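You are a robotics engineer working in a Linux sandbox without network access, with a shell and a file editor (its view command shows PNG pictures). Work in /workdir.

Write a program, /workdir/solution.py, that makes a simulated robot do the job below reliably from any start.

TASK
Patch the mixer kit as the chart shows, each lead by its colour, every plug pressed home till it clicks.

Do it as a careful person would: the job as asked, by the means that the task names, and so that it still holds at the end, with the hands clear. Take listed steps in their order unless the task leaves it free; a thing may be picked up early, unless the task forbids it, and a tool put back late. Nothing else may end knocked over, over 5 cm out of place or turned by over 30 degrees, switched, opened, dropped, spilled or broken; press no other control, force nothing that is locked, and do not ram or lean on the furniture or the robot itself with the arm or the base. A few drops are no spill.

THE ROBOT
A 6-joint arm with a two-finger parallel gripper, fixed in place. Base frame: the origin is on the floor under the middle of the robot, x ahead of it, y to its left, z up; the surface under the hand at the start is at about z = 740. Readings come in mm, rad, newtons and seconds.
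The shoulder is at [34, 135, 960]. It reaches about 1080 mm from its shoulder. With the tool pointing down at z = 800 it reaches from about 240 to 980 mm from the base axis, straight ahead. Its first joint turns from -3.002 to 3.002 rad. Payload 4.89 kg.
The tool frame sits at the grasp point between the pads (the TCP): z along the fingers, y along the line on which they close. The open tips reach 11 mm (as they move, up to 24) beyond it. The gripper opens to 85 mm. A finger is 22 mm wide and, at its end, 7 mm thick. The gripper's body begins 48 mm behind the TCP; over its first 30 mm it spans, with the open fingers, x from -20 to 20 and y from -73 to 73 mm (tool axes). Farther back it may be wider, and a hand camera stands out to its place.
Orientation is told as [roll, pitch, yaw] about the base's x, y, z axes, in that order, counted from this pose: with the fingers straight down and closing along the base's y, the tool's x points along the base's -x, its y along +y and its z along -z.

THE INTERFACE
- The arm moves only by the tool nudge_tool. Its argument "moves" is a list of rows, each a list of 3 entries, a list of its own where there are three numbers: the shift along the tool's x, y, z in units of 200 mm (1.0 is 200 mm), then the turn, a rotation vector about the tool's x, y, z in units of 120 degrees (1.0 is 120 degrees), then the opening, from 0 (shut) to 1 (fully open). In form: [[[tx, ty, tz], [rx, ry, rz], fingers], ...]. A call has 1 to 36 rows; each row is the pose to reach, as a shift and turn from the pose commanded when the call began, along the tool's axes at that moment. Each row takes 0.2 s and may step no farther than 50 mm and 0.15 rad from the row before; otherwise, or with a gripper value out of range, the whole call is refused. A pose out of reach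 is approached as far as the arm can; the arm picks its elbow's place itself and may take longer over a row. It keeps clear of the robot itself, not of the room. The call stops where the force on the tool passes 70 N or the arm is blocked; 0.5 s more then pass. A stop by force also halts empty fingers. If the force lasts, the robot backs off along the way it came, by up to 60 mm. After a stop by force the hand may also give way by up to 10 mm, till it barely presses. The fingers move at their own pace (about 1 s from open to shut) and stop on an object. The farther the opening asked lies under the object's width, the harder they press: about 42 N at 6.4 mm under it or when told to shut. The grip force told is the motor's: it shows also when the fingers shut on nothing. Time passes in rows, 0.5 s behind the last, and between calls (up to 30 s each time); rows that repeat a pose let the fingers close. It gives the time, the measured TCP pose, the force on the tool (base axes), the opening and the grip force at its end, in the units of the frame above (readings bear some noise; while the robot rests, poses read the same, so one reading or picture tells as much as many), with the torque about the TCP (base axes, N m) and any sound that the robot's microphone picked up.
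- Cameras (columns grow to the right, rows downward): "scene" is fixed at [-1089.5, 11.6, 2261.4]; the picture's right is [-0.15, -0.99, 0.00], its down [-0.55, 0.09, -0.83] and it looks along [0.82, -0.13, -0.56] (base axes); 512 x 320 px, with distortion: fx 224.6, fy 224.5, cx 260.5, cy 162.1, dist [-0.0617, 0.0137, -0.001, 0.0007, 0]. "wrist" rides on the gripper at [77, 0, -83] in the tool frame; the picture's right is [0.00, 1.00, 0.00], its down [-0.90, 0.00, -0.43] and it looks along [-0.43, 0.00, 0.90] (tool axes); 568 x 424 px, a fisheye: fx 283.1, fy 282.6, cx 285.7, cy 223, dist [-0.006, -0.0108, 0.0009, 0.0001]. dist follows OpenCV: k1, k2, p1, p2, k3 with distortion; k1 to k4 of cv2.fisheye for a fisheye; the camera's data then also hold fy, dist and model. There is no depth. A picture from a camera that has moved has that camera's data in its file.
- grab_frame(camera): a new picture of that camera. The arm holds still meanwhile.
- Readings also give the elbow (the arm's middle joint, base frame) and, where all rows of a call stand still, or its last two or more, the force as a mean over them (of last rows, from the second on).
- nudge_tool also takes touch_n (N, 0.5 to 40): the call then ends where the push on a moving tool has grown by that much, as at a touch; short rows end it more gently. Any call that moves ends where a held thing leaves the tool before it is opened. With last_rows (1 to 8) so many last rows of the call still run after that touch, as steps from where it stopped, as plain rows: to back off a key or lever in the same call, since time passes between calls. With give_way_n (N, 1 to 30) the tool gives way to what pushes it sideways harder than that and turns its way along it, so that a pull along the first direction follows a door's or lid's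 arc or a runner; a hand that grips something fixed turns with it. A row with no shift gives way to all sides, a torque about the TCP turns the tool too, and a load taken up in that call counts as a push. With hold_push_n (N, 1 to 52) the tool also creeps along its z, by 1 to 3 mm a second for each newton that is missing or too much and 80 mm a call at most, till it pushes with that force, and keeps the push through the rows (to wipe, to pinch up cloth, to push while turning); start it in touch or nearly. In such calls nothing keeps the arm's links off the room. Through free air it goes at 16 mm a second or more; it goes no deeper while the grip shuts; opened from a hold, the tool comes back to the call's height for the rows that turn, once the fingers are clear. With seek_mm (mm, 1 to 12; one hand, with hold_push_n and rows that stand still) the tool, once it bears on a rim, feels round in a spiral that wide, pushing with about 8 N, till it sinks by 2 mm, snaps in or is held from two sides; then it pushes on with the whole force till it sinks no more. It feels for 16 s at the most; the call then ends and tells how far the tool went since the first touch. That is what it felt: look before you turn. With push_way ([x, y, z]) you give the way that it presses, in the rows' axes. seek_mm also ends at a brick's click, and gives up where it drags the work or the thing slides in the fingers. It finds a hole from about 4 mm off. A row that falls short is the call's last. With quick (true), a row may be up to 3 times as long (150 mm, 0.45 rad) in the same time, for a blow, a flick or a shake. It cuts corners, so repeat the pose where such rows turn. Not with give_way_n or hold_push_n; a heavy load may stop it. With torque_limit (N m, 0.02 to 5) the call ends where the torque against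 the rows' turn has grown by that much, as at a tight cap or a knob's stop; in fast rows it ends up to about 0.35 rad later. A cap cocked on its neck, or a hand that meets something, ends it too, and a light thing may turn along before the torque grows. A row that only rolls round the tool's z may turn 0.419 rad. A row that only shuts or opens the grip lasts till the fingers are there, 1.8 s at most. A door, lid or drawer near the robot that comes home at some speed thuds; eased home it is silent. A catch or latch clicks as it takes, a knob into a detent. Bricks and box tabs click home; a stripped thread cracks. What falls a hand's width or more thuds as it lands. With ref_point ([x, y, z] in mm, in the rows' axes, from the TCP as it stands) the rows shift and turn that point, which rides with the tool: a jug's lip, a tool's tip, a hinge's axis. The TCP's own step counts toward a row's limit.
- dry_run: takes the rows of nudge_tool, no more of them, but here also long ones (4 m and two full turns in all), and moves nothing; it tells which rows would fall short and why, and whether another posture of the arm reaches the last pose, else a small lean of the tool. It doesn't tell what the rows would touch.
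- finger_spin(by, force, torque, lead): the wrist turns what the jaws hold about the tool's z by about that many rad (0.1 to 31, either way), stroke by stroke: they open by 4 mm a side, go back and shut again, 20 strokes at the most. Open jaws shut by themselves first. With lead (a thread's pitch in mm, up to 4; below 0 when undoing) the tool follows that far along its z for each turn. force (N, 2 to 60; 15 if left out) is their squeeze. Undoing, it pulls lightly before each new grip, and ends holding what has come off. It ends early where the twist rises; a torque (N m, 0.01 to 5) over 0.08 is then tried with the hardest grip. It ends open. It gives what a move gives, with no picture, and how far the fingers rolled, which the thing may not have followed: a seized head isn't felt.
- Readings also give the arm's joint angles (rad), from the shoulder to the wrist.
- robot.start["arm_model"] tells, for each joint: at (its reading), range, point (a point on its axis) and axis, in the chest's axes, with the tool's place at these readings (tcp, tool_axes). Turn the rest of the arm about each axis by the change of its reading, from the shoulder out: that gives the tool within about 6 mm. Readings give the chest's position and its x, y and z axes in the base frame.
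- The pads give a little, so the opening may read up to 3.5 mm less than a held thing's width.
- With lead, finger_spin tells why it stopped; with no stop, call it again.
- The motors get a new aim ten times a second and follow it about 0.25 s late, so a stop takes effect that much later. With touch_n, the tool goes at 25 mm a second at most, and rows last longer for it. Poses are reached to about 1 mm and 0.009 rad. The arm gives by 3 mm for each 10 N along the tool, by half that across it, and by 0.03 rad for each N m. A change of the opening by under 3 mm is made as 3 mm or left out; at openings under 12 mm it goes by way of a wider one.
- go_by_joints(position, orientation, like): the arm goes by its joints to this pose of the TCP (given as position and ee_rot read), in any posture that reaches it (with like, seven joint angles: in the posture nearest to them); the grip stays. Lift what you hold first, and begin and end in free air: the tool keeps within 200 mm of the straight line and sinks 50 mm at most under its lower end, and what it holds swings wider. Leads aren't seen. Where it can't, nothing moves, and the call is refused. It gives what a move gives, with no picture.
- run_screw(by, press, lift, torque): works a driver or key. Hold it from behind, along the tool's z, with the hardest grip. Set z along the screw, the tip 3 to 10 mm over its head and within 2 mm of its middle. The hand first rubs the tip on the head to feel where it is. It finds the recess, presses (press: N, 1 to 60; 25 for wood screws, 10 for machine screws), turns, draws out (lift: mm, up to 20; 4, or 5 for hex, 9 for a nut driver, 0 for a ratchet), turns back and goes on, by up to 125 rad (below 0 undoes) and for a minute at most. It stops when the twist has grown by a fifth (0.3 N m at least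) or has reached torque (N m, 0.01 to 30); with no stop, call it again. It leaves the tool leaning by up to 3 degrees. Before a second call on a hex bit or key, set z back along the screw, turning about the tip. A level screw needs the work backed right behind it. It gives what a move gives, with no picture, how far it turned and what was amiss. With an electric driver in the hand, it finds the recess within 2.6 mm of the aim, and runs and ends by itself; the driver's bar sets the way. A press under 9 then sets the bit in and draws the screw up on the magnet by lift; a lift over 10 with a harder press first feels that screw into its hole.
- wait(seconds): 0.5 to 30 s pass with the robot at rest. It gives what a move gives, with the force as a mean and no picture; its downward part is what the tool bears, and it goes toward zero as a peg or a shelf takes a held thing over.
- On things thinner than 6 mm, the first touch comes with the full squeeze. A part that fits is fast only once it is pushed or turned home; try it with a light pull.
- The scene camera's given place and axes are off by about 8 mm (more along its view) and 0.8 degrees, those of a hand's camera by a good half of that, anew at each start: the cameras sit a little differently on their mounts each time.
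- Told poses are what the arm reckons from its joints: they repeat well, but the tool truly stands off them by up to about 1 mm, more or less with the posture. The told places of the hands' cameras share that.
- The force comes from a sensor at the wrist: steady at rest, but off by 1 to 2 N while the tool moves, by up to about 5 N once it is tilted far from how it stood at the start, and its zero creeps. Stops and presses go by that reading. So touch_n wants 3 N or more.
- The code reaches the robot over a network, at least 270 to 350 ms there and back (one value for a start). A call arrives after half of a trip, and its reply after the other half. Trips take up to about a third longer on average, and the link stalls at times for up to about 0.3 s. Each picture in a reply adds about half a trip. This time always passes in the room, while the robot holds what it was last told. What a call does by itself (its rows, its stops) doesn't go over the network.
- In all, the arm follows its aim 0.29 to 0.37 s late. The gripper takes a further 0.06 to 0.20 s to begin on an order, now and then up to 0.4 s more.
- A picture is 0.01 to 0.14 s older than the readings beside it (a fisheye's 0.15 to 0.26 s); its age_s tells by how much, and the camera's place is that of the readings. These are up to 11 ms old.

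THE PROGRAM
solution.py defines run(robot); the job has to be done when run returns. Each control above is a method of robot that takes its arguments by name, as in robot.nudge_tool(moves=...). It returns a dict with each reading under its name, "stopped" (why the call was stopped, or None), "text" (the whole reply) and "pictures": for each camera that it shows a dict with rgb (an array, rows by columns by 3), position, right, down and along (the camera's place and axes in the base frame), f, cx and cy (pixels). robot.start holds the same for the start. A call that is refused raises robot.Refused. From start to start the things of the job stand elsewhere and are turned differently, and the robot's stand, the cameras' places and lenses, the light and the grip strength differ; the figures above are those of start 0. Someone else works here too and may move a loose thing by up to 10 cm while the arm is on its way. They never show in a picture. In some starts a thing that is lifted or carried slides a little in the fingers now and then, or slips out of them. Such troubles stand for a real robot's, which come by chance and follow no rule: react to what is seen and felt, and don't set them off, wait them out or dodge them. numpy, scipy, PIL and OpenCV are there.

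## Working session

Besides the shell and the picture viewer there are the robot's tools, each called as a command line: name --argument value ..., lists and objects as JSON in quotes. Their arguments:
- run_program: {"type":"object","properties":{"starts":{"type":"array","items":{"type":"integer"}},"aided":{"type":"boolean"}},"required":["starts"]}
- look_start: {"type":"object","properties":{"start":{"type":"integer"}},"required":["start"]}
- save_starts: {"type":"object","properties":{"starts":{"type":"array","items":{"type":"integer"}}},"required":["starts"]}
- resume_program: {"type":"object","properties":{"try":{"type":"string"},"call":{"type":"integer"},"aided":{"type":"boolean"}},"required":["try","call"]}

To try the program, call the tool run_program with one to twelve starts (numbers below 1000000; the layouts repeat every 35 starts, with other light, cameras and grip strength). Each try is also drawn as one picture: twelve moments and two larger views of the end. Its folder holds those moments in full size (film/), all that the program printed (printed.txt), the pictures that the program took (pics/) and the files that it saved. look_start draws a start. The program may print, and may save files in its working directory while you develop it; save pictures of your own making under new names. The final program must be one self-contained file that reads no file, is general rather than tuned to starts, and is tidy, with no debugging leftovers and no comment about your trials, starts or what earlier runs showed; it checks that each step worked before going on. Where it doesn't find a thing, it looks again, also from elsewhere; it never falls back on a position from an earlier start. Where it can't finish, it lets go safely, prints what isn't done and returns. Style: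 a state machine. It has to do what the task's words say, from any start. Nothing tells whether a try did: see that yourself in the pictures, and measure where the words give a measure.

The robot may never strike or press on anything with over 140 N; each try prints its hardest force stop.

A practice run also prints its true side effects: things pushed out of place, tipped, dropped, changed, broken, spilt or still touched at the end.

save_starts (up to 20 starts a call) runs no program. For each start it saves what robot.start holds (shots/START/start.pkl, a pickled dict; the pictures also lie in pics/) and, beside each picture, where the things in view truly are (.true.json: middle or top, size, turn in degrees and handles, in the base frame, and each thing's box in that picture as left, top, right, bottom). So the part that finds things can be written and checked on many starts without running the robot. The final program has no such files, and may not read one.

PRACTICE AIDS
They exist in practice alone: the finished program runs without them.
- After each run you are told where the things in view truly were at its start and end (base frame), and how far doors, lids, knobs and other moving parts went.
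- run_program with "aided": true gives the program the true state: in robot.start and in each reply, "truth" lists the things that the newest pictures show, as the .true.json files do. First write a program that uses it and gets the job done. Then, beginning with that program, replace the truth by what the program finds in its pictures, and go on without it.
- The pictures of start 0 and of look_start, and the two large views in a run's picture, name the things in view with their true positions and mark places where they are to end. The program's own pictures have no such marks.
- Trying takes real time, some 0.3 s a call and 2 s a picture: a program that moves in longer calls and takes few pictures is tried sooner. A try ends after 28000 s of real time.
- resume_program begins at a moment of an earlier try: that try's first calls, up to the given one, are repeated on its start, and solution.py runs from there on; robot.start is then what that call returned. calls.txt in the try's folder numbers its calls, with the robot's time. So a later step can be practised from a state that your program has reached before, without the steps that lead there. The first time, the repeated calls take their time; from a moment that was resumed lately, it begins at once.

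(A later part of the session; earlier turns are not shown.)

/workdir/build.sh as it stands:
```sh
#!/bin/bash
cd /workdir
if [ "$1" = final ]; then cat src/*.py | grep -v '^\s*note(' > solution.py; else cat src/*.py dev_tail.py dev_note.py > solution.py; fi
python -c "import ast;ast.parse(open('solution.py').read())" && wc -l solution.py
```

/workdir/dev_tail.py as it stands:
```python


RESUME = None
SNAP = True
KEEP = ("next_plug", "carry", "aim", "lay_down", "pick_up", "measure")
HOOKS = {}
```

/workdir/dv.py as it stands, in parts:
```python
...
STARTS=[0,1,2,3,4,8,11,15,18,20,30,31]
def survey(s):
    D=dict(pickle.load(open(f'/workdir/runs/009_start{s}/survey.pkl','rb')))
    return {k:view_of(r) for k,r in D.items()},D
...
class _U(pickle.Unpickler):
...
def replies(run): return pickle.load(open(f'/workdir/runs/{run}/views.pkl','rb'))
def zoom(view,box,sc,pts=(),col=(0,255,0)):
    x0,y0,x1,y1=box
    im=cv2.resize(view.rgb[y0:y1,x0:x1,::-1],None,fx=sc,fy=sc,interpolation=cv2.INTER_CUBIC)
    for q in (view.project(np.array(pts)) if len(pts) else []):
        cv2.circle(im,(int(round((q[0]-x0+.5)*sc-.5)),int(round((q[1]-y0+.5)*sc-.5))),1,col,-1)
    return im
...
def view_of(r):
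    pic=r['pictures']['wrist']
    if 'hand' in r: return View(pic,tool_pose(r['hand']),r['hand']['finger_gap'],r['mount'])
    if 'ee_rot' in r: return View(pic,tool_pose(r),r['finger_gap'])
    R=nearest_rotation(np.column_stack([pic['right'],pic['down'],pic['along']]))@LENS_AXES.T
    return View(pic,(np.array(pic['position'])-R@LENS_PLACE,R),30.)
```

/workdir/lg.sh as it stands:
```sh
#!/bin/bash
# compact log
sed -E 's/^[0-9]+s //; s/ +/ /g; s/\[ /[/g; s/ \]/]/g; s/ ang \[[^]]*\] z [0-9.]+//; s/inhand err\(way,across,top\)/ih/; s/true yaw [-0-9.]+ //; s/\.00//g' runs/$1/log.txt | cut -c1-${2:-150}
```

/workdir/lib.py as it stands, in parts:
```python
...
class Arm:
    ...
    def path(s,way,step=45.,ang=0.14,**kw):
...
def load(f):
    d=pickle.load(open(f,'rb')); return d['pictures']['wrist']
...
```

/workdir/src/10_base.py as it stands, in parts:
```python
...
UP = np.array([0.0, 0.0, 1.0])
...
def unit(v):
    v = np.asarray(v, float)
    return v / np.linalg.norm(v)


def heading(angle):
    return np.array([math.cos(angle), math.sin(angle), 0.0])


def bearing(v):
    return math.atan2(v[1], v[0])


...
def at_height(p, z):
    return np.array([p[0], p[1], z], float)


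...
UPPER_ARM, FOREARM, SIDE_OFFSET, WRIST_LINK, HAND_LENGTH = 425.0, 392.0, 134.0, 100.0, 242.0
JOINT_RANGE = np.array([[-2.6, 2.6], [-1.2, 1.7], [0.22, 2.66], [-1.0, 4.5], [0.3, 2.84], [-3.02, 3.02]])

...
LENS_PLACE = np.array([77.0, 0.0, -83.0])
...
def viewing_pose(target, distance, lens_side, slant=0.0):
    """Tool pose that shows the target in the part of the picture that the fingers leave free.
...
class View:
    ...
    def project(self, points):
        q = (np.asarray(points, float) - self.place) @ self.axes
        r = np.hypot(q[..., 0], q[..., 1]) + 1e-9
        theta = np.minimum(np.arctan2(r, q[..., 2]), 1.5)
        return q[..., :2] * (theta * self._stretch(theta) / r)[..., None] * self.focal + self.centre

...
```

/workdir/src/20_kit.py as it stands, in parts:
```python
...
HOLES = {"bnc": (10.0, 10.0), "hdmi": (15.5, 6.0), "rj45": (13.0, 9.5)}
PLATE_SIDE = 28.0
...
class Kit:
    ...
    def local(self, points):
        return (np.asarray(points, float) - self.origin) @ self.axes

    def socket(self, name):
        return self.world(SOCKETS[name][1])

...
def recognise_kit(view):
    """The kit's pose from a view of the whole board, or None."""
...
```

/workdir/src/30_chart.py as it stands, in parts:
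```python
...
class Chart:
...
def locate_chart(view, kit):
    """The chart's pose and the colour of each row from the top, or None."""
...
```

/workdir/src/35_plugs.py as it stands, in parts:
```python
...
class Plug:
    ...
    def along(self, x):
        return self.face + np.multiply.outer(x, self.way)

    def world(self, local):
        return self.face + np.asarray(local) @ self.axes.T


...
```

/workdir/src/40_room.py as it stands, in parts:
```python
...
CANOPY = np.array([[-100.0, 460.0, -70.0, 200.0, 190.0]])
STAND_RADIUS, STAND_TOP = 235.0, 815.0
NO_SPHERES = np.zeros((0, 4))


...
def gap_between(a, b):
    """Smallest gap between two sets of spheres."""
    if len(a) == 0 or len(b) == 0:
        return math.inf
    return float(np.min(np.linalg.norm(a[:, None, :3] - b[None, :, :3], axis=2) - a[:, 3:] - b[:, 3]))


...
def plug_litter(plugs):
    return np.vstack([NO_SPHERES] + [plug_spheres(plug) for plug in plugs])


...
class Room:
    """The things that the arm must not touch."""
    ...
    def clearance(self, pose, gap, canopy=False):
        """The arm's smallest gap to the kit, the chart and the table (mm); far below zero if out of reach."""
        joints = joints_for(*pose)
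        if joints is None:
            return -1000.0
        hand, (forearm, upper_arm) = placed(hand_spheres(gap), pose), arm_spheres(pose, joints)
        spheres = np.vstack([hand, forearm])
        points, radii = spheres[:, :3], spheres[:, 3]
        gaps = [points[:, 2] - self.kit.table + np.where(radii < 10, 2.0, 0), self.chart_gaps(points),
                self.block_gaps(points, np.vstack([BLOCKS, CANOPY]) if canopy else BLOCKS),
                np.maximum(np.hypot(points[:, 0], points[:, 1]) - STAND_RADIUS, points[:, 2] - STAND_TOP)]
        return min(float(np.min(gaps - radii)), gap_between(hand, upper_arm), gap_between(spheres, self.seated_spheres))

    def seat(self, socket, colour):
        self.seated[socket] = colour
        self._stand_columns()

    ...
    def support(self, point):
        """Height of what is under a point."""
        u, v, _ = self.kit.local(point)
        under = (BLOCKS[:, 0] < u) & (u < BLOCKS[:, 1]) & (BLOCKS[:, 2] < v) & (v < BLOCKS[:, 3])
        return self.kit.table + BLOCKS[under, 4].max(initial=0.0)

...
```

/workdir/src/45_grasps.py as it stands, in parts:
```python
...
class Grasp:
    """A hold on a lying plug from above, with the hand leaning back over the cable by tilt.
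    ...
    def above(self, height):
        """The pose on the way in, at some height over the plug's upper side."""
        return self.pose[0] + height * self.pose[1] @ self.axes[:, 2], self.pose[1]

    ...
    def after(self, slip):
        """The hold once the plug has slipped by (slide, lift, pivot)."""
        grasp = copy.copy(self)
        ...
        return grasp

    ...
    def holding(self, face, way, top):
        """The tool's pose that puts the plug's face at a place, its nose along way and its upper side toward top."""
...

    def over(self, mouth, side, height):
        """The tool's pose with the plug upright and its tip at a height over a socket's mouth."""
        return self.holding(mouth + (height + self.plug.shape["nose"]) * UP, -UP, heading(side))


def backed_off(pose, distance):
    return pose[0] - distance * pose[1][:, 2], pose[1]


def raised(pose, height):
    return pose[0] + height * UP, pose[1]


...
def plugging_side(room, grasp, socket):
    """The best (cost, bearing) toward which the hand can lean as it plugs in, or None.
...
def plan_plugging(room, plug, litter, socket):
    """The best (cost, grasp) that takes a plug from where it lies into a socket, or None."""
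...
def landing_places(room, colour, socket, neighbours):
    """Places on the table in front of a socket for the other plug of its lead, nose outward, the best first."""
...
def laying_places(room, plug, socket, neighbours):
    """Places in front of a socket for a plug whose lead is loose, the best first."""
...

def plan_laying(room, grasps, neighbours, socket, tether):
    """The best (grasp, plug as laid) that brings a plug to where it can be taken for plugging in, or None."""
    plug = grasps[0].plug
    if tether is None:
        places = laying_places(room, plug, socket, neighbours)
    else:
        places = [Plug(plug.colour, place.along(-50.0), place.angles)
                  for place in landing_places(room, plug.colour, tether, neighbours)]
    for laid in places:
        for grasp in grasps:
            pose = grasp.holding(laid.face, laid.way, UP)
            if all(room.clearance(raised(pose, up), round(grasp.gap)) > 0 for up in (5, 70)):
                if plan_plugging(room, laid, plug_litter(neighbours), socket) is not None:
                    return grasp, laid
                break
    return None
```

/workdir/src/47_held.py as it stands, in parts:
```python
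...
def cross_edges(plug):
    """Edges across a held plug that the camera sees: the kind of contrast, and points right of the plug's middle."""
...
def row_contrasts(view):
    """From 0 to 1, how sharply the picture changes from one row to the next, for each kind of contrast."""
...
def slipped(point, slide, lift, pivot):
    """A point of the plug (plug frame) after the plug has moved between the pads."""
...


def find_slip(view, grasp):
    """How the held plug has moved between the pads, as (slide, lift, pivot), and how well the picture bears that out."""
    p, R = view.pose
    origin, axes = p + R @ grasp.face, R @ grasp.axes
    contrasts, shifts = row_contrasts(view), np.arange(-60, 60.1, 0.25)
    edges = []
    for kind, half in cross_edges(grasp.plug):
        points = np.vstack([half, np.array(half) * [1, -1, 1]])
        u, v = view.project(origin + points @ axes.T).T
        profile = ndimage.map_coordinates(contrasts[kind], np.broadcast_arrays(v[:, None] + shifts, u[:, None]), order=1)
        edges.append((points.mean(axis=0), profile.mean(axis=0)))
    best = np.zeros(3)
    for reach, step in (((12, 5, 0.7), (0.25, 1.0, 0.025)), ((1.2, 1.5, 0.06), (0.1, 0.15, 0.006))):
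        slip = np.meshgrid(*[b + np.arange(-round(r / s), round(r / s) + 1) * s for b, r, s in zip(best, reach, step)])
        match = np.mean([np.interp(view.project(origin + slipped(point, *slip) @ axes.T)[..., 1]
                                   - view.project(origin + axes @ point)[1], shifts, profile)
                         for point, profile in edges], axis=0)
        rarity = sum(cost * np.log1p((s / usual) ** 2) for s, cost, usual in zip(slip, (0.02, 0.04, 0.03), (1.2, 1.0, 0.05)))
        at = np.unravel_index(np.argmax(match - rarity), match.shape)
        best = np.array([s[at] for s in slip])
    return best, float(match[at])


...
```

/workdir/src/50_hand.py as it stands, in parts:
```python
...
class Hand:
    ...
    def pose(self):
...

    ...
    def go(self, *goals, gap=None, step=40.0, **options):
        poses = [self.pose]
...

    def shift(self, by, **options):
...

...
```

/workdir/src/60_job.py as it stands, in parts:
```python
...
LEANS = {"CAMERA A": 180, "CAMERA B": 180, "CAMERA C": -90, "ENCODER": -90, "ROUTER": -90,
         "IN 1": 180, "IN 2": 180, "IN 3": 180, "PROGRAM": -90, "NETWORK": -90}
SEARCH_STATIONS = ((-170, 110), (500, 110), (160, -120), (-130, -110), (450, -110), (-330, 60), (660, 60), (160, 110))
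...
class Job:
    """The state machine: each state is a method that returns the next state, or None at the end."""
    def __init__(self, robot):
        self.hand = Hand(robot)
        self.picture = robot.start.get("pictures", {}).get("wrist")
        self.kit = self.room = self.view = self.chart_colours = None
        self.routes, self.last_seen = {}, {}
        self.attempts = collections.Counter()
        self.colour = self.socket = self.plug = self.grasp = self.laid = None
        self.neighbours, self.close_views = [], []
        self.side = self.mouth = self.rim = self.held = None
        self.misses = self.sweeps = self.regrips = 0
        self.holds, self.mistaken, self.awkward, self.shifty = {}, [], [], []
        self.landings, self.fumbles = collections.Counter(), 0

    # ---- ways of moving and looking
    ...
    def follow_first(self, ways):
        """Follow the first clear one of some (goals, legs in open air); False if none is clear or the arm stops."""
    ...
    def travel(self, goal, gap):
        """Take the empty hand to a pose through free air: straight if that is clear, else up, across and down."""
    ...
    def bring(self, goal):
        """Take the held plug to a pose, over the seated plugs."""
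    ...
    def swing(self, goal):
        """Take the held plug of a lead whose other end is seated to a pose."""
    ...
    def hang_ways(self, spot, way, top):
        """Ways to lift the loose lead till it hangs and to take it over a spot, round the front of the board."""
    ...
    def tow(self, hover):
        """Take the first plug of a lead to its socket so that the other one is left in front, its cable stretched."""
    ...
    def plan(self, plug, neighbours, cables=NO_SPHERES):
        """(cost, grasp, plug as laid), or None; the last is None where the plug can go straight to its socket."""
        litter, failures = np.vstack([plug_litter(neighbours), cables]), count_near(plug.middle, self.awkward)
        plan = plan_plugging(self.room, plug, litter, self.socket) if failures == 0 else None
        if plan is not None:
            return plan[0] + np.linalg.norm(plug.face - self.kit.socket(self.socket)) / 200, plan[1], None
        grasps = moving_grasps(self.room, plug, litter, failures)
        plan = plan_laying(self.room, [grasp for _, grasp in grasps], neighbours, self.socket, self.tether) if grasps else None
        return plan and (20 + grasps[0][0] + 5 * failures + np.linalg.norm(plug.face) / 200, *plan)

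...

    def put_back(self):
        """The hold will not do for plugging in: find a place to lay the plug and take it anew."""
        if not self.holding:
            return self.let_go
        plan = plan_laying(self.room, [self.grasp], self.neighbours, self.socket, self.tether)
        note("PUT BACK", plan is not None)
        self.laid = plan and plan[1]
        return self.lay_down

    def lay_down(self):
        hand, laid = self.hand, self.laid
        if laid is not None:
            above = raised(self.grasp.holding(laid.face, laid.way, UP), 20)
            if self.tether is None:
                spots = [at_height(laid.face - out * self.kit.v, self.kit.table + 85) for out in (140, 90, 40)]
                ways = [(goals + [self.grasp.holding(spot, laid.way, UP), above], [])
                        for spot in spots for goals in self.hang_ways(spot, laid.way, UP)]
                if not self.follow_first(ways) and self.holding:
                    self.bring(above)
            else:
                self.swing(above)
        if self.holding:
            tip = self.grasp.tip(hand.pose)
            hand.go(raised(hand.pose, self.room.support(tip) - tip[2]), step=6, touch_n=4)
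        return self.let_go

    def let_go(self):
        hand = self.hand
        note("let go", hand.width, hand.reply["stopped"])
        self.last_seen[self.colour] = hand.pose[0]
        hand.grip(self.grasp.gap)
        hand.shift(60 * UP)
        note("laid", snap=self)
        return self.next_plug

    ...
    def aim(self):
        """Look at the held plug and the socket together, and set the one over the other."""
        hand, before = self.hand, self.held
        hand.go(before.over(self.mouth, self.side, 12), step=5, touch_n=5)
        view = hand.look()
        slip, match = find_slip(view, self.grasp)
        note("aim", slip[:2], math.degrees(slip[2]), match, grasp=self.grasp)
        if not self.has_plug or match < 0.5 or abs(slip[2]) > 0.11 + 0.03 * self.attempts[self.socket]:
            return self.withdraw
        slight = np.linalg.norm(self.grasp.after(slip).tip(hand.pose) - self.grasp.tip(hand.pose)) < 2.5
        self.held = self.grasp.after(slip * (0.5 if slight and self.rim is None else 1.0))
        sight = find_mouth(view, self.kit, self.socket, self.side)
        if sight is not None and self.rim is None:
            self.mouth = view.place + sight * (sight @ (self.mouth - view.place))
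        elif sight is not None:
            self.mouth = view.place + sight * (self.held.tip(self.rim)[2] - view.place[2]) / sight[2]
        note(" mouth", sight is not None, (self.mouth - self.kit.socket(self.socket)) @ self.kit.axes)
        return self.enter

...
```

```bash
cd /workdir && python - <<'EOF'
p='src/10_base.py'; s=open(p).read()
s=s.replace("[0.3, 2.84], [-3.02, 3.02]","[0.56, 2.56], [-3.02, 3.02]"); open(p,'w').write(s)
p='src/40_room.py'; s=open(p).read()
s=s.replace("STAND_RADIUS, STAND_TOP = 235.0, 815.0\n","STAND_RADIUS, STAND_TOP = 235.0, 815.0\nMAST = np.array([[-215.0, -65.0, 1365.0, 45.0]])\n")
s=s.replace("        return min(float(np.min(gaps - radii)), gap_between(hand, upper_arm), gap_between(spheres, self.seated_spheres))",
"        return min(float(np.min(gaps - radii)), gap_between(hand, upper_arm), gap_between(upper_arm, MAST),\n                   gap_between(spheres, self.seated_spheres))")
open(p,'w').write(s)
EOF
cat > t_plan.py <<'EOF'
from dv import *
import time, multiprocessing as mp
# offline check of the planning on a lattice of kit poses
class FakeHand:
    def __init__(s): s.gap=0; s.width=15; s.mount=np.zeros(6)
    def follow(s,poses,*a,**k): s.pose=poses[-1]; s.n=len(poses); return True
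    def can_follow(s,p): return True
    def can_reach(s,p): return True
    def look(s): return True
LOG=[]
def note(*a,**k): LOG.append(a)
import dv; dv.note=note
PIC=survey(0)[1]['o2']['pictures']['wrist']
def make(bu,bv,yaw):
    k=Kit([0,0,740,yaw]); kit=Kit([*(-(bu*k.u+bv*k.v))[:2],740,yaw])
    class R: start={'finger_gap':85,'pictures':{'wrist':PIC}}
    j=Job(R); j.kit=kit; j.room=Room(kit); j.hand=FakeHand()
    j.room.chart=Chart(*kit.world([160,215,0])[:2],yaw,740)
    j.routes={"green": ["ROUTER", "NETWORK"], "black": ["ENCODER", "PROGRAM"], "yellow": ["CAMERA B", "IN 3"], "red": ["CAMERA A", "IN 2"], "blue": ["CAMERA C", "IN 1"]}
    return j,kit
def one(a):
    j,kit=make(*a); out=[]
    for c in j.routes:
        j.colour=c; j.socket=j.routes[c][0]
        right=c in('green','black')
        p=Plug(c,kit.world([450 if right else -110,0,7]),[kit.pose[3]+(2.6 if right else 0.2),0,0])
        plan=plan_plugging(j.room,p,NO_SPHERES,j.socket)
        if plan is None: g=Grasp(p,math.radians(50)); out.append('!')
        else: g=plan[1]
        j.grasp=g; j.hand.pose=g.pose; j.hand.gap=0
        j.side=plugging_side(j.room,g,j.socket)[1]; j.mouth=kit.socket(j.socket)
        LOG.clear(); t=time.time(); j.tow(g.over(j.mouth,j.side,28)); t=time.time()-t
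        l=LOG[0]
        j.room.seat(j.socket,c); first=j.socket; j.socket=j.routes[c][1]
        if l[0]!='tow': out.append(f'{c}:NOTOW'); j.room.seat(j.socket,c); continue
        d=l[1]-kit.local(kit.socket(first)); b=bearing(d); res=''
        for D,dip,dyaw in ((135,0.35,0),(160,0.2,-0.3),(160,0.0,0.3),(200,0,0),(280,0,0)):
            p=Plug(c,at_height(kit.socket(first)+D*heading(kit.pose[3]+b),740+7+5*dip),[kit.pose[3]+b+dyaw,dip,0]); plan=plan_plugging(j.room,p,NO_SPHERES,j.socket)
            if plan is None: res+='-'; continue
            g=plan[1]; j.grasp=g; j.hand.pose=viewing_pose(p.middle,360,j.front,0.1); LOG.clear(); j.hand.gap=30
            if not j.travel(g.above(25),g.gap): res+='t'; continue
            j.hand.pose=g.pose; j.hand.gap=0
            side=plugging_side(j.room,g,j.socket)[1]; LOG.clear(); j.swing(g.over(kit.socket(j.socket),side,28))
            res+='.' if not LOG else 'b' if len(LOG)==1 else 'X'
            j.plug=p
            res+='' if plan_laying(j.room,[g],[],j.socket,first) else 'L'
        out.append(f'{c[:3]}:{math.degrees(b):.0f}/{l[2]:.0f} {t:.0f}s {res}')
        j.room.seat(j.socket,c)
    return f'{a[:2]} '+' | '.join(out)
if __name__=='__main__':
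    A=[(u,v,-math.pi/4) for u,v in ((57,-645),(57,-595),(40,-520),(105,-545),(105,-595),(155,-695),(155,-545),(205,-595),(205,-645),(255,-645),(255,-545),(155,-480))]+[(103,-545,-math.pi/2),(200,-480,-math.pi/2)]
    for r in mp.Pool(4).imap(one,A): print(r)
EOF
nproc; time python t_plan.py
```

```text
2
(57, -645) gre:-72/168 0s ..L... | bla:-72/168 0s ..L... | yel:-72/128 0s ..L... | red:-72/128 0s ..L... | blu:-72/168 0s ..L...
(57, -595) gre:-72/168 0s ..L... | bla:-72/168 0s ..L... | yel:-72/128 0s ..L... | red:-72/128 0s ..L... | blu:-72/128 0s ..L...
(40, -520) gre:-72/168 0s ..L... | bla:-72/128 0s ..L... | yel:-50/150 1s ..L... | red:-108/160 0s ..Lbbb | blu:-72/128 0s ..L...
(105, -545) gre:-72/168 0s ..L... | bla:-72/128 0s ..L... | yel:-108/132 0s ..L... | red:-108/132 1s ..L... | blu:-72/128 0s ..L...
(105, -595) gre:-72/168 0s ..L... | bla:-72/168 0s ..L... | yel:-72/128 0s ..L... | red:-72/128 0s ..L... | blu:-72/128 0s ..L...
(155, -695) gre:-72/168 0s ..L... | bla:-72/168 0s ..L... | yel:-72/168 0s ..L... | red:-72/168 0s ..L... | blu:-72/168 0s ..L...
(155, -545) gre:-72/168 0s ..L... | bla:-72/128 0s ..L... | yel:-108/132 0s ..L... | red:-90/150 0s ..L... | blu:-50/150 1s .....
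(205, -595) gre:-72/168 0s ..L... | bla:-72/128 0s ..L... | yel:-72/128 0s ..L... | red:-72/168 0s ..L... | blu:-72/128 0s ..L...
(205, -645) gre:-72/168 0s ..L... | bla:-72/128 0s ..L... | yel:-72/128 1s ..L... | red:-72/168 0s ..L... | blu:-72/128 0s ..L...
(255, -645) gre:-72/168 0s ..L... | bla:-72/128 0s ..L... | yel:-72/168 0s ..L... | red:-72/168 0s ..L... | blu:-72/128 0s ..L...
(255, -545) gre:-72/128 0s ..L... | bla:-60/140 0s ..... | yel:-90/150 1s ..L... | red:-72/168 0s ..L... | blue:NOTOW
(155, -480) gre:-72/128 0s ..L... | bla:-72/88 0s ..L.b. | yel:-108/132 0s b.Lbbt | red:-90/150 0s b.Lbbt | blu:-120/148 0s b.L-bb
(103, -545) gre:-72/168 0s ..L... | bla:-72/128 0s ..L... | yel:-72/128 0s ..L... | red:-72/168 0s ..L... | blu:-72/128 0s ..L...
(200, -480) gre:-72/88 0s ..L.b. | bla:-60/100 0s .b.b. | yel:-108/132 0s ..Lb.. | red:-90/150 0s ..L... | blu:-120/148 0s ..L-..
real	0m11.761s
user	0m22.731s
sys	0m0.088s
```

```bash
cd /workdir && ./build.sh && cat > t_slip.py <<'EOF'
from dv import *
import os
def cases(pats=('02[0-9]_start*','03[0-9]_start*','04[0-9]_start*')):
    out=[]
    for run in sorted(sum([glob.glob('/workdir/runs/'+p) for p in pats],[])):
        run=os.path.basename(run)
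        fs=sorted(glob.glob(f'/workdir/runs/{run}/st*_aim.pkl'),key=lambda f:int(os.path.basename(f)[2:].split('_')[0]))
        if not fs: continue
        Rs=replies(run)
        for f in fs:
            n=int(os.path.basename(f)[2:].split('_')[0])
            i=next((i for i,r in enumerate(Rs) if r['call']>n),None)
            if i is None or Rs[i]['call']>n+3 or not Rs[i].get('truth'): continue
            j=_U(open(f,'rb')).load()[1]; r=Rs[i]; v=view_of(r); g=j.grasp
            p,R=v.pose; way=R@g.axes[:,0]; c=p+R@g.face+way*(g.plug.shape['nose']-40)/2
            T=[t for t in r['truth'] if t['name']==g.plug.colour+' plug']
            if not T: continue
            t=min(T,key=lambda t:np.linalg.norm(np.array(t['centre'])-c))
            out.append(dict(run=run,i=i,view=v,grasp=g,truth=t,err=(np.array(t['centre'])-c)@R@g.axes,side=j.side,socket=j.socket,kit=j.kit,way=way))
    return out
if __name__=='__main__':
    C=cases(); pickle.dump(C,open('v/slip.pkl','wb')); print(len(C)); print(C[0]['truth'])
    for k,c in enumerate(C):
        slip,m=find_slip(c['view'],c['grasp']); R=c['view'].pose[1]; w=R@c['grasp'].after(slip).axes[:,0]
        est=math.degrees(math.acos(-w[2]))
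        if abs(est-c['truth']['tilt'])>3 or c['truth']['tilt']>5:
            print(k,c['run'],c['i'],c['socket'],c['grasp'].plug.colour,'slip',slip[:2].round(1),round(math.degrees(slip[2]),1),round(m,2),'est',round(est),'true',c['truth']['tilt'],c['err'].round(1))
EOF
python t_slip.py
```

```text
1790 solution.pyTraceback (most recent call last):
  File "/workdir/t_slip.py", line 22, in <module>
    C=cases(); pickle.dump(C,open('v/slip.pkl','wb')); print(len(C)); print(C[0]['truth'])
  File "/workdir/t_slip.py", line 14, in cases
    j=_U(open(f,'rb')).load()[1]; r=Rs[i]; v=view_of(r); g=j.grasp
      ^^
NameError: name '_U' is not defined
```

```bash
cd /workdir && sed -i 's/^from dv import \*/from dv import *\nfrom dv import _U/' t_slip.py && python t_slip.py
```

```text
147
{'name': 'green plug', 'centre': [652.0, 261.0, 818.0], 'size': [15.0, 13.0, 53.0], 'yaw': 134.0, 'tilt': 0, 'foot_top_z': [791.0, 844.0]}
2 020_start0 51 ENCODER black slip [0.9 0.2] 9.7 0.85 est 10 true 12 [ 0.6  0.2 -0.3]
3 020_start0 57 PROGRAM black slip [-1.2 -0.2] 12.5 0.82 est 12 true 10 [-2.6  0.8  1. ]
6 020_start0 77 PROGRAM black slip [-1.5  0. ] -2.9 0.79 est 9 true 2 [-0.7  0.4  0.4]
7 020_start0 78 PROGRAM black slip [-0.6  0.2] 5.7 0.73 est 8 true 11 [-1.1  0.2 -0. ]
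10 020_start0 107 CAMERA A red slip [4.3 0.3] 8.3 0.8 est 8 true 7 [ 3.  -0.7  1.5]
18 020_start30 21 NETWORK green slip [-10.   0.] 0.4 0.8 est 1 true 4 [-7.8 -0.5 -2.1]
46 022_start2 39 ROUTER green slip [-0.2 -0.2] 4.6 0.86 est 5 true 7 [ 2.  -0.1  0.4]
49 022_start2 63 PROGRAM black slip [-0.9  0. ] 12.1 0.64 est 12 true 25 [ 0.3 -0.2  0.1]
50 022_start2 69 PROGRAM black slip [-3.4  0. ] 5.0 0.74 est 5 true 7 [-1.6 -0.4 -0.2]
67 022_start3 82 IN 2 red slip [-0.1  0. ] 7.2 0.74 est 7 true 4 [ 0.1  0.3 -0.8]
79 022_start4 109 CAMERA C blue slip [0.4 0.3] 4.4 0.81 est 4 true 1 [ 0.2 -0.1 -0.5]
81 022_start4 117 IN 1 blue slip [0.  0.3] 2.9 0.8 est 3 true 0 [-0.3 -0.1 -0.5]
85 025_start2 37 PROGRAM black slip [ 0.2 -0.2] 8.6 0.75 est 9 true 5 [ 1.7 -0.2 -0.8]
92 025_start2 75 ENCODER black slip [-1.  -0.3] -9.3 0.79 est 9 true 10 [ 0.9 -0.3 -1.9]
99 025_start2 157 IN 1 blue slip [0.6 0. ] 11.8 0.8 est 12 true 1 [ 0.1  0.7 -0. ]
118 025_start5 98 CAMERA C blue slip [0.2 0.3] 4.6 0.83 est 5 true 1 [ 0.3  0.4 -0.7]
121 025_start5 116 CAMERA A red slip [-1.4  0. ] 14.0 0.72 est 14 true 12 [-1.8 -0.5  0.9]
122 025_start5 117 CAMERA A red slip [-0.6  0. ] 19.7 0.75 est 5 true 2 [-1.5 -0.2  0.7]
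123 025_start5 118 CAMERA A red slip [-1.1  0.2] 15.4 0.68 est 4 true 7 [-1.5 -0.4  1.4]
139 025_start7 100 IN 2 red slip [-2.1  0. ] 4.6 0.72 est 5 true 8 [ 0.6 -0.3 -1. ]
141 025_start7 107 CAMERA C blue slip [0.  0.2] 7.2 0.8 est 7 true 7 [ 1.  -0.4 -0.2]
142 025_start7 113 IN 1 blue slip [0.2 0.2] 8.3 0.77 est 8 true 0 [ 1.5  0.2 -0.7]
143 025_start7 117 CAMERA C blue slip [-0.4  0.2] 9.7 0.8 est 10 true 2 [-0.1  0.2  0.1]
145 025_start7 134 IN 1 blue slip [0.2 0. ] 9.7 0.77 est 10 true 3 [ 1.4 -0.  -0.4]
146 025_start7 135 IN 1 blue slip [-0.4  0.2] 4.6 0.69 est 5 true 6 [ 1.2 -0.1 -0.4]
```

```bash
cd /workdir && cat > t_slipv.py <<'EOF'
from dv import *
C=pickle.load(open('v/slip.pkl','rb'))
ims=[]
for k in map(int,sys.argv[1:]):
    c=C[k]; v=c['view']; g=c['grasp']; p,R=v.pose
    slip,m=find_slip(v,g); o=p+R@g.face; A=R@g.axes
    mid=v.project(o+A@[-10,0,0]).round().astype(int); box=(mid[0]-32,mid[1]-55,mid[0]+32,mid[1]+45)
    pts0=[o+A@(np.array(q)*[1,-1,1]) for _,h in cross_edges(g.plug) for q in h]
    pts1=[o+A@slipped(np.array(q),*slip) for _,h in cross_edges(g.plug) for q in h]
    im=zoom(v,box,5,pts0); 
    for q in v.project(np.array(pts1)): cv2.circle(im,(int((q[0]-box[0]+.5)*5),int((q[1]-box[1]+.5)*5)),1,(0,0,255),-1)
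    cv2.putText(im,f"{k} est{math.degrees(slip[2]):.0f} true{c['truth']['tilt']}",(3,15),0,0.5,(0,255,255)); ims.append(im)
while len(ims)%4: ims.append(ims[0]*0)
cv2.imwrite('v/a.png',np.vstack([np.hstack(ims[i:i+4]) for i in range(0,len(ims),4)]))
EOF
python t_slipv.py 99 142 143 141 118 67 85 49
```

```text
(no output)
```

View /workdir/v/a.png

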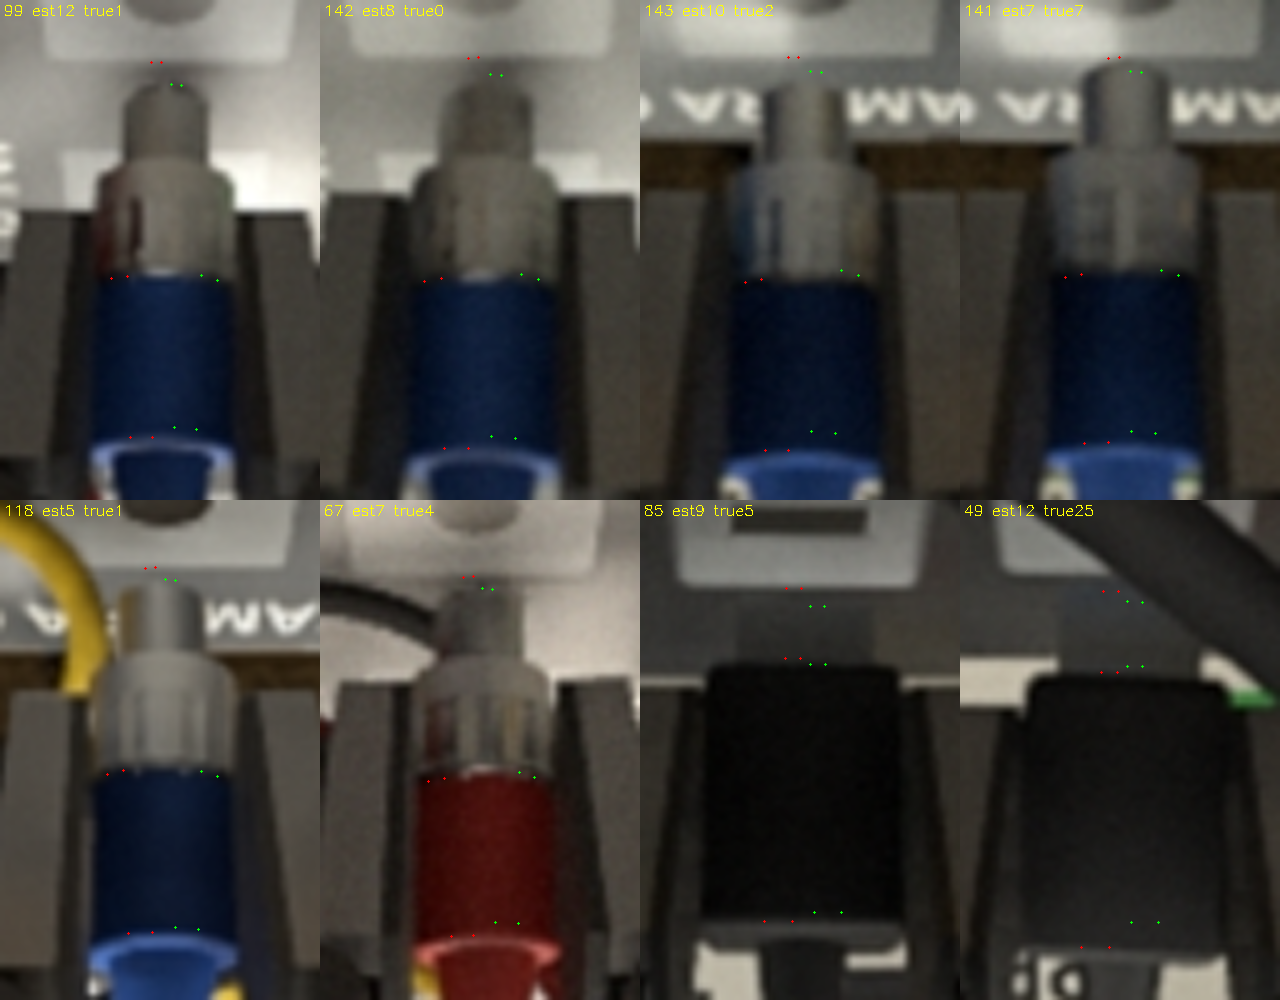

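```bash
cd /workdir && grep -n -B4 -A2 "70 N\|passed" runs/025_start2/replies.txt | grep -v DRY | cut -c1-260 | head -20; ./lg.sh 025_start2 140 | awk -F'c' '{print}' | grep -E "c(3[3-9][0-9]|4[0-7][0-9]) " | sed -E 's/stopped in row.*/stopped/' | grep -v rolls | head -70
```

```text
273-403 nudge_tool 5 [-2.   2.  26.2] {'touch_n': 4} | [455.9, 216.9, 767.2] [-0.8, -1.1, 1.1] 13.7 None stopped in row 5: the force on the tool changed by as much as was asked; the commanded pose now lies on the row's line, as far along as the tool got []
274-404 nudge_tool 1 [ 0.1 -0.3 -0.9] {} | [455.8, 216.9, 768.4] [-0.2, -1.0, 0.6] 14.1 None None []
275-405 nudge_tool 1 [0. 0. 0.] {} | [455.8, 216.8, 768.4] [-0.5, -0.8, 0.6] 3.3 None None []
276-407 nudge_tool 18 [ 97.8  -3.7 -11.5] {} | [359.7, 212.0, 785.9] [0.2, -0.6, 0.4] 3.3 None None []
277:408 nudge_tool 5 [ 0.1  0.  26.3] {'touch_n': 4} | [359.7, 211.8, 764.3] [0.3, 0.2, 2.2] 3.3 None stopped in row 5: the force on the tool passed its limit at 70 N (the readings are from after the stop); the commanded pose is now the measured one []
278-409 nudge_tool 1 [0. 0. 0.] {} | [359.4, 211.8, 764.3] [-1.0, 0.1, 3.0] 14.1 None None []
279-410 nudge_tool 2 [ -0.    0.1 -60. ] {} | [359.9, 211.9, 823.5] [0.4, -0.2, -0.2] 14.1 None None []
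#52 c332 aim [-1. -0.1] 0.34 0.85 | ih [-0. 0. -0.2] tilt 1
#52 c332 mouth True [0.1 2.8 -2.4]
#52 c334 enter -2.23 [0.1 0.3 0.3]
#52 c335 SEEK 0.90 [-0.5 -3.1 -0.9] stopped
#52 c335 MISSED 3
#52 c339 WITHDRAW 20 [0.4 -0.3 -1.4]
#52 c339 PUT BACK False
#52 c340 let go 20 None
#53 c345 laid
#53 c345 ===== black PROGRAM
#54 c348 search [217.4 105.9] [] []
#55 c351 search [160. 110.] [] []
#56 c354 search [160. -120.] [] []
#57 c357 search [500. 110.] [] []
#57 c357 NOT FOUND | [243. -2. 56.] t7 [230. 119. 61.] t90
#57 c357 UNPLUG ENCODER
#57 c362 pulled 20 [0. -0.2 -1.] None pop
#57 c364 tow [406. -277.1 6.] 179.68 50
#57 c366 hover -90 20 [0.2 -0.6 -0.3] None
#58 c368 aim [-2.2 0.] -0.74 0.81 | ih [-2.2 -0.6 1.8] tilt 2
#58 c368 mouth True [-0.4 -0.4 -0.5]
#58 c370 enter -0.03 [0.1 -1.6 1.1]
#58 c370 MISSED 1
#59 c374 aim [-2. 0.] 0.34 0.78 | ih [-1.8 -0. 1.8] tilt 1
#59 c374 mouth True [-0.5 -2.3 0.7]
#59 c376 enter 1.33 [0.9 0.6 0.7]
#59 c377 SEEK 5.08 [-0.5 2. -5.1] stopped
#59 c378 push 14 5.61 [-0.3 2.2] [1.5 2.5 13.2] None
#59 c379 push 20 5.72 [-0.4 2.2] [1.3 1.6 18.4] None
#59 c380 push 26 7.96 [-0.3 2.1] [0.4 1.4 23.8] None
#59 c381 push 26 8.52 [-0.2 2.1] [0.6 1.1 24.9] None
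#59 c382 push 32 10.03 [-0.4 2.3] [-0.1 0.8 29.6] None
#59 c383 push 38 10.65 [-0.1 2.3] [-0.1 -0.3 36.6] None
#59 c384 push 44 12.10 [-0.3 2.3] [-0.4 -1.2 42.4] snap
#60 c390 released False [-0.1 -0.3 -0.7] stopped
#60 c390 ===== black PROGRAM
#61 c393 search [399. -265.] [[341. -159.]] [1.55]
#63 c399 measured 0.67 2 -135.70 108.57 | err [0.3 -1.1 0.6] tilt 90
#63 c399 litter 104 25.38
#63 c399 grasp 0 14.20 True True
#64 c403 TOUCHED [-0.1 0.4 1.] [-0.8 -1.1 1.1]
#64 c405 gripped 3.30 33.80 | err [0. 0.2 -0.9] tilt 90
#64 c405 no swing
#64 c408 let go 3.30 stopped
#65 c413 laid
#65 c413 ===== black PROGRAM
#66 c416 search [308.7 -191.4] [[273. -139.]] [1.37]
#68 c422 measured 0.78 2 -155.20 -46.25 | err [-0. 0.3 -0.1] tilt 90
#68 c422 litter 60 25.39
#68 c422 grasp 0 14.20 True True
#69 c427 gripped 3.30 33.80 | err [-0.4 0.2 0.2] tilt 90
#69 c427 no swing
#69 c430 let go 3.30 stopped
#70 c435 laid
#70 c435 ===== black PROGRAM
#71 c438 search [308.3 -191.8] [[268. -142.]] [1.38]
#73 c444 measured 0.79 2 -156.37 -45.53 | err [0.4 0.7 -0.3] tilt 90
#73 c444 litter 62 25.21
#73 c444 grasp 45 24 True False
#74 c448 TOUCHED [-0.2 0.9 1.9] [1.7 2.3 1.2]
#74 c450 gripped 11.80 33.60 | err [0.1 0.9 -0.3] tilt 90
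#74 c454 let go 11.80 stopped
#75 c459 laid
#75 c459 ===== black PROGRAM
#75 c459 UNPLUG ENCODER
#75 c464 pulled 20 [0.1 -0.2 -1.3] None pop
#75 c466 tow [151.7 -290.1 6.] 12.32 52
#75 c468 hover -90 20 [0.4 -0.5 0.1] None
#76 c470 aim [-1.1 -0.3] -9.34 0.79 | ih [0.9 -0.3 -1.9] tilt 10
#76 c472 WITHDRAW 20 [0.7 -0.7 -1.1]
```

```bash
cd /workdir && python - <<'EOF'
def sub(p, old, new, n=1):
    s=open(p).read(); assert s.count(old)>=1, old[:60]; open(p,'w').write(s.replace(old,new))
H='src/47_held.py'
sub(H,'''def find_slip(view, grasp):
    """How the held plug has moved between the pads, as (slide, lift, pivot), and how well the picture bears that out."""
    p, R = view.pose
    origin, axes = p + R @ grasp.face, R @ grasp.axes
    contrasts, shifts = row_contrasts(view), np.arange(-60, 60.1, 0.25)
''','''def find_slip(views, grasp):
    """How the held plug has moved between the pads, as (slide, lift, pivot), and how well the pictures bear that out.

    The plug stands still from one picture to the next while what is behind it moves."""
    view, shifts = views[-1], np.arange(-60, 60.1, 0.25)
    p, R = view.pose
    origin, axes = p + R @ grasp.face, R @ grasp.axes
    each = [row_contrasts(view) for view in views]
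    contrasts = {kind: np.mean([contrast[kind] for contrast in each], axis=0) for kind in each[0]}
''')
G='src/45_grasps.py'
sub(G,'''        return self.holding(mouth + (height + self.plug.shape["nose"]) * UP, -UP, heading(side))
''','''        return self.holding(mouth + (height + self.plug.shape["nose"]) * UP, -UP, heading(side))

    def showing(self, mouth, side, height):
        """Like over, but so that the camera sees the plug's tip against the light plate behind the hole."""
        (p, R), lean, half = self.over(mouth, side, height), heading(side), HOLES[self.plug.kind][not self.plug.on_edge] / 2
        sight = mouth + height * UP + half * lean - (p + R @ LENS_PLACE)
        behind = height * (sight @ lean) / sight[2] - half
        return p + (behind - (PLATE_SIDE / 2 + half) / 2) * lean, R
''')
s=open(G).read()
s=s[:s.index("def plan_laying")]+'''def plan_laying(room, grasps, neighbours, socket, tether):
    """The best (grasp, pose to let go at) that brings a plug to where it can be taken for plugging in, or None."""
    plug = grasps[0].plug
    if tether is None:
        places = laying_places(room, plug, socket, neighbours)
    else:
        places = [Plug(plug.colour, place.along(-50.0), place.angles)
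                  for place in landing_places(room, plug.colour, tether, neighbours)]
    for laid in places:
        poses = ((grasp, grasp.holding(laid.face + 2 * UP, unit(laid.way - dip * UP), unit(UP + dip * laid.way)))
                 for dip in (0.0, 0.3) for grasp in grasps)
        plan = next(((grasp, pose) for grasp, pose in poses
                     if all(room.clearance(raised(pose, up), round(grasp.gap)) > 0 for up in (3, 70))), None)
        if plan is not None and plan_plugging(room, laid, plug_litter(neighbours), socket) is not None:
            return plan
    return None
'''
open(G,'w').write(s)
J='src/60_job.py'
s=open(J).read()
a=s.index("    def put_back(self):"); b=s.index("    def let_go(self):")
s=s[:a]+'''    def put_back(self):
        """The hold will not do for plugging in: find a place to lay the plug and take it anew."""
        if not self.holding:
            return self.let_go
        plan = plan_laying(self.room, [self.grasp], self.neighbours, self.socket, self.tether)
        note("PUT BACK", plan is not None)
        self.rest = plan[1] if plan else self.grasp.pose
        return self.lay_down

    def lay_down(self):
        hand, grasp, above = self.hand, self.grasp, raised(self.rest, 20)
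        if self.tether is None:
            face, (way, _, top) = above[0] + above[1] @ grasp.face, (above[1] @ grasp.axes).T
            spots = [at_height(face - out * self.kit.v, self.kit.table + 85) for out in (140, 90, 40)]
            ways = [(goals + [grasp.holding(spot, way, top), above], [])
                    for spot in spots for goals in self.hang_ways(spot, way, top)]
            if not self.follow_first(ways) and self.holding:
                self.bring(above)
        else:
            self.swing(above)
        if self.holding:
            tip, gap = grasp.tip(hand.pose), round(grasp.gap)
            drops = np.arange(0.0, tip[2] - self.room.support(tip) - 4, 2.0)
            clear = itertools.takewhile(lambda drop: self.room.clearance(raised(hand.pose, -drop), gap) > 1, drops)
            hand.shift(-max(clear, default=0.0) * UP, step=6, touch_n=4)
        return self.let_go

'''+s[b:]
s=s.replace("self.laid","self.rest").replace("(cost, grasp, plug as laid), or None; the last is None where","(cost, grasp, pose to lay it at), or None; the last is None where")
s=s.replace('''        hand.go(before.over(self.mouth, self.side, 12), step=5, touch_n=5)
        view = hand.look()
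        slip, match = find_slip(view, self.grasp)
''','''        views = []
        for pose in (before.over(self.mouth, self.side, 24), before.showing(self.mouth, self.side, 10)):
            hand.go(pose, step=5, touch_n=5)
            views.append(hand.look())
        view, (slip, match) = views[-1], find_slip(views, self.grasp)
''').replace("hand, before = self.hand, self.held\n        views = []","hand, before, views = self.hand, self.held, []")
s=s.replace("match < 0.5 or abs(slip[2]) > 0.11 + 0.03 * self.attempts[self.socket]:","match < 0.4 or abs(slip[2]) > 0.35:")
s=s.replace('"PROGRAM": -90, "NETWORK": -90}','"PROGRAM": 90, "NETWORK": 90}')
open(J,'w').write(s)
EOF
./build.sh; python t_plan.py
```

```text
1803 solution.py
(57, -645) gre:-72/168 0s ..... | bla:-72/168 0s ..... | yel:-72/128 0s ..... | red:-72/128 0s ..... | blu:-72/168 0s .....
(57, -595) gre:-72/168 0s ..... | bla:-72/168 0s ..... | yel:-72/128 0s ..... | red:-72/128 0s ..... | blu:-72/128 0s .....
(40, -520) gre:-72/168 0s ..... | bla:-72/128 0s ..... | yel:-50/150 1s ..... | red:-108/160 0s ..bbb | blu:-72/128 0s .....
(105, -545) gre:-72/168 0s ..... | bla:-72/128 0s ..... | yel:-108/132 0s ..... | red:-108/132 1s ..... | blu:-72/128 0s .....
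(105, -595) gre:-72/168 0s ..... | bla:-72/168 0s ..... | yel:-72/128 0s ..... | red:-72/128 0s ..... | blu:-72/128 0s .....
(155, -695) gre:-72/168 0s ..... | bla:-72/168 0s ..... | yel:-72/168 0s ..... | red:-72/168 0s ..... | blu:-72/168 0s .....
(155, -545) gre:-72/168 0s ..... | bla:-72/128 0s ..... | yel:-108/132 0s ..... | red:-90/150 0s ..... | blu:-50/150 1s .....
(205, -595) gre:-72/168 0s ..... | bla:-72/128 0s ..... | yel:-72/128 0s ..... | red:-72/168 0s ..... | blu:-72/128 0s .....
(205, -645) gre:-72/168 0s ..... | bla:-72/128 0s ..... | yel:-72/128 0s ..... | red:-72/168 0s ..... | blu:-72/128 0s .....
(255, -645) gre:-72/168 0s ..... | bla:-72/128 0s ..... | yel:-72/168 0s ..... | red:-72/168 0s ..... | blu:-72/128 0s .....
(255, -545) gre:-72/128 0s ..... | bla:-60/140 0s ..... | yel:-90/150 0s ..... | red:-72/168 0s ..... | blue:NOTOW
(155, -480) gre:-72/128 0s ..... | bla:-72/88 0s ...b. | yel:-108/132 0s b.bbt | red:-90/150 0s b.bbt | blu:-120/148 0s b.-bb
(103, -545) gre:-72/168 0s ..... | bla:-72/128 0s ..... | yel:-72/128 0s ..... | red:-72/168 0s ..... | blu:-72/128 0s .....
(200, -480) gre:-72/88 0s ...b. | bla:-60/100 0s .b.b. | yel:-108/132 0s ..b.. | red:-90/150 0s ..... | blu:-120/148 0s ..-..
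```

```bash
cd /workdir
python - <<'EOF'
from dv import *
for s in STARTS:
    V,D=survey(s); kit=recognise_kit(V['o2']); lc=locate_chart(V['ch'],kit)
    print(s, kit.local([0,0,740])[:2].round(), 'chart', kit.local(lc[0].foot)[:2].round())
EOF
```

```text
0 [  58. -643.] chart [ 85. 246.]
1 [  96. -647.] chart [189. 243.]
2 [ 211. -594.] chart [140. 224.]
3 [ 154. -696.] chart [140. 264.]
4 [ 151. -697.] chart [110. 221.]
8 [ 158. -643.] chart [247. 206.]
11 [ 114. -700.] chart [195. 221.]
15 [   2. -600.] chart [268. 254.]
18 [ 203. -693.] chart [129. 248.]
20 [ 148. -592.] chart [118. 253.]
30 [ 108. -544.] chart [159. 247.]
31 [ 106. -544.] chart [ 59. 243.]
```

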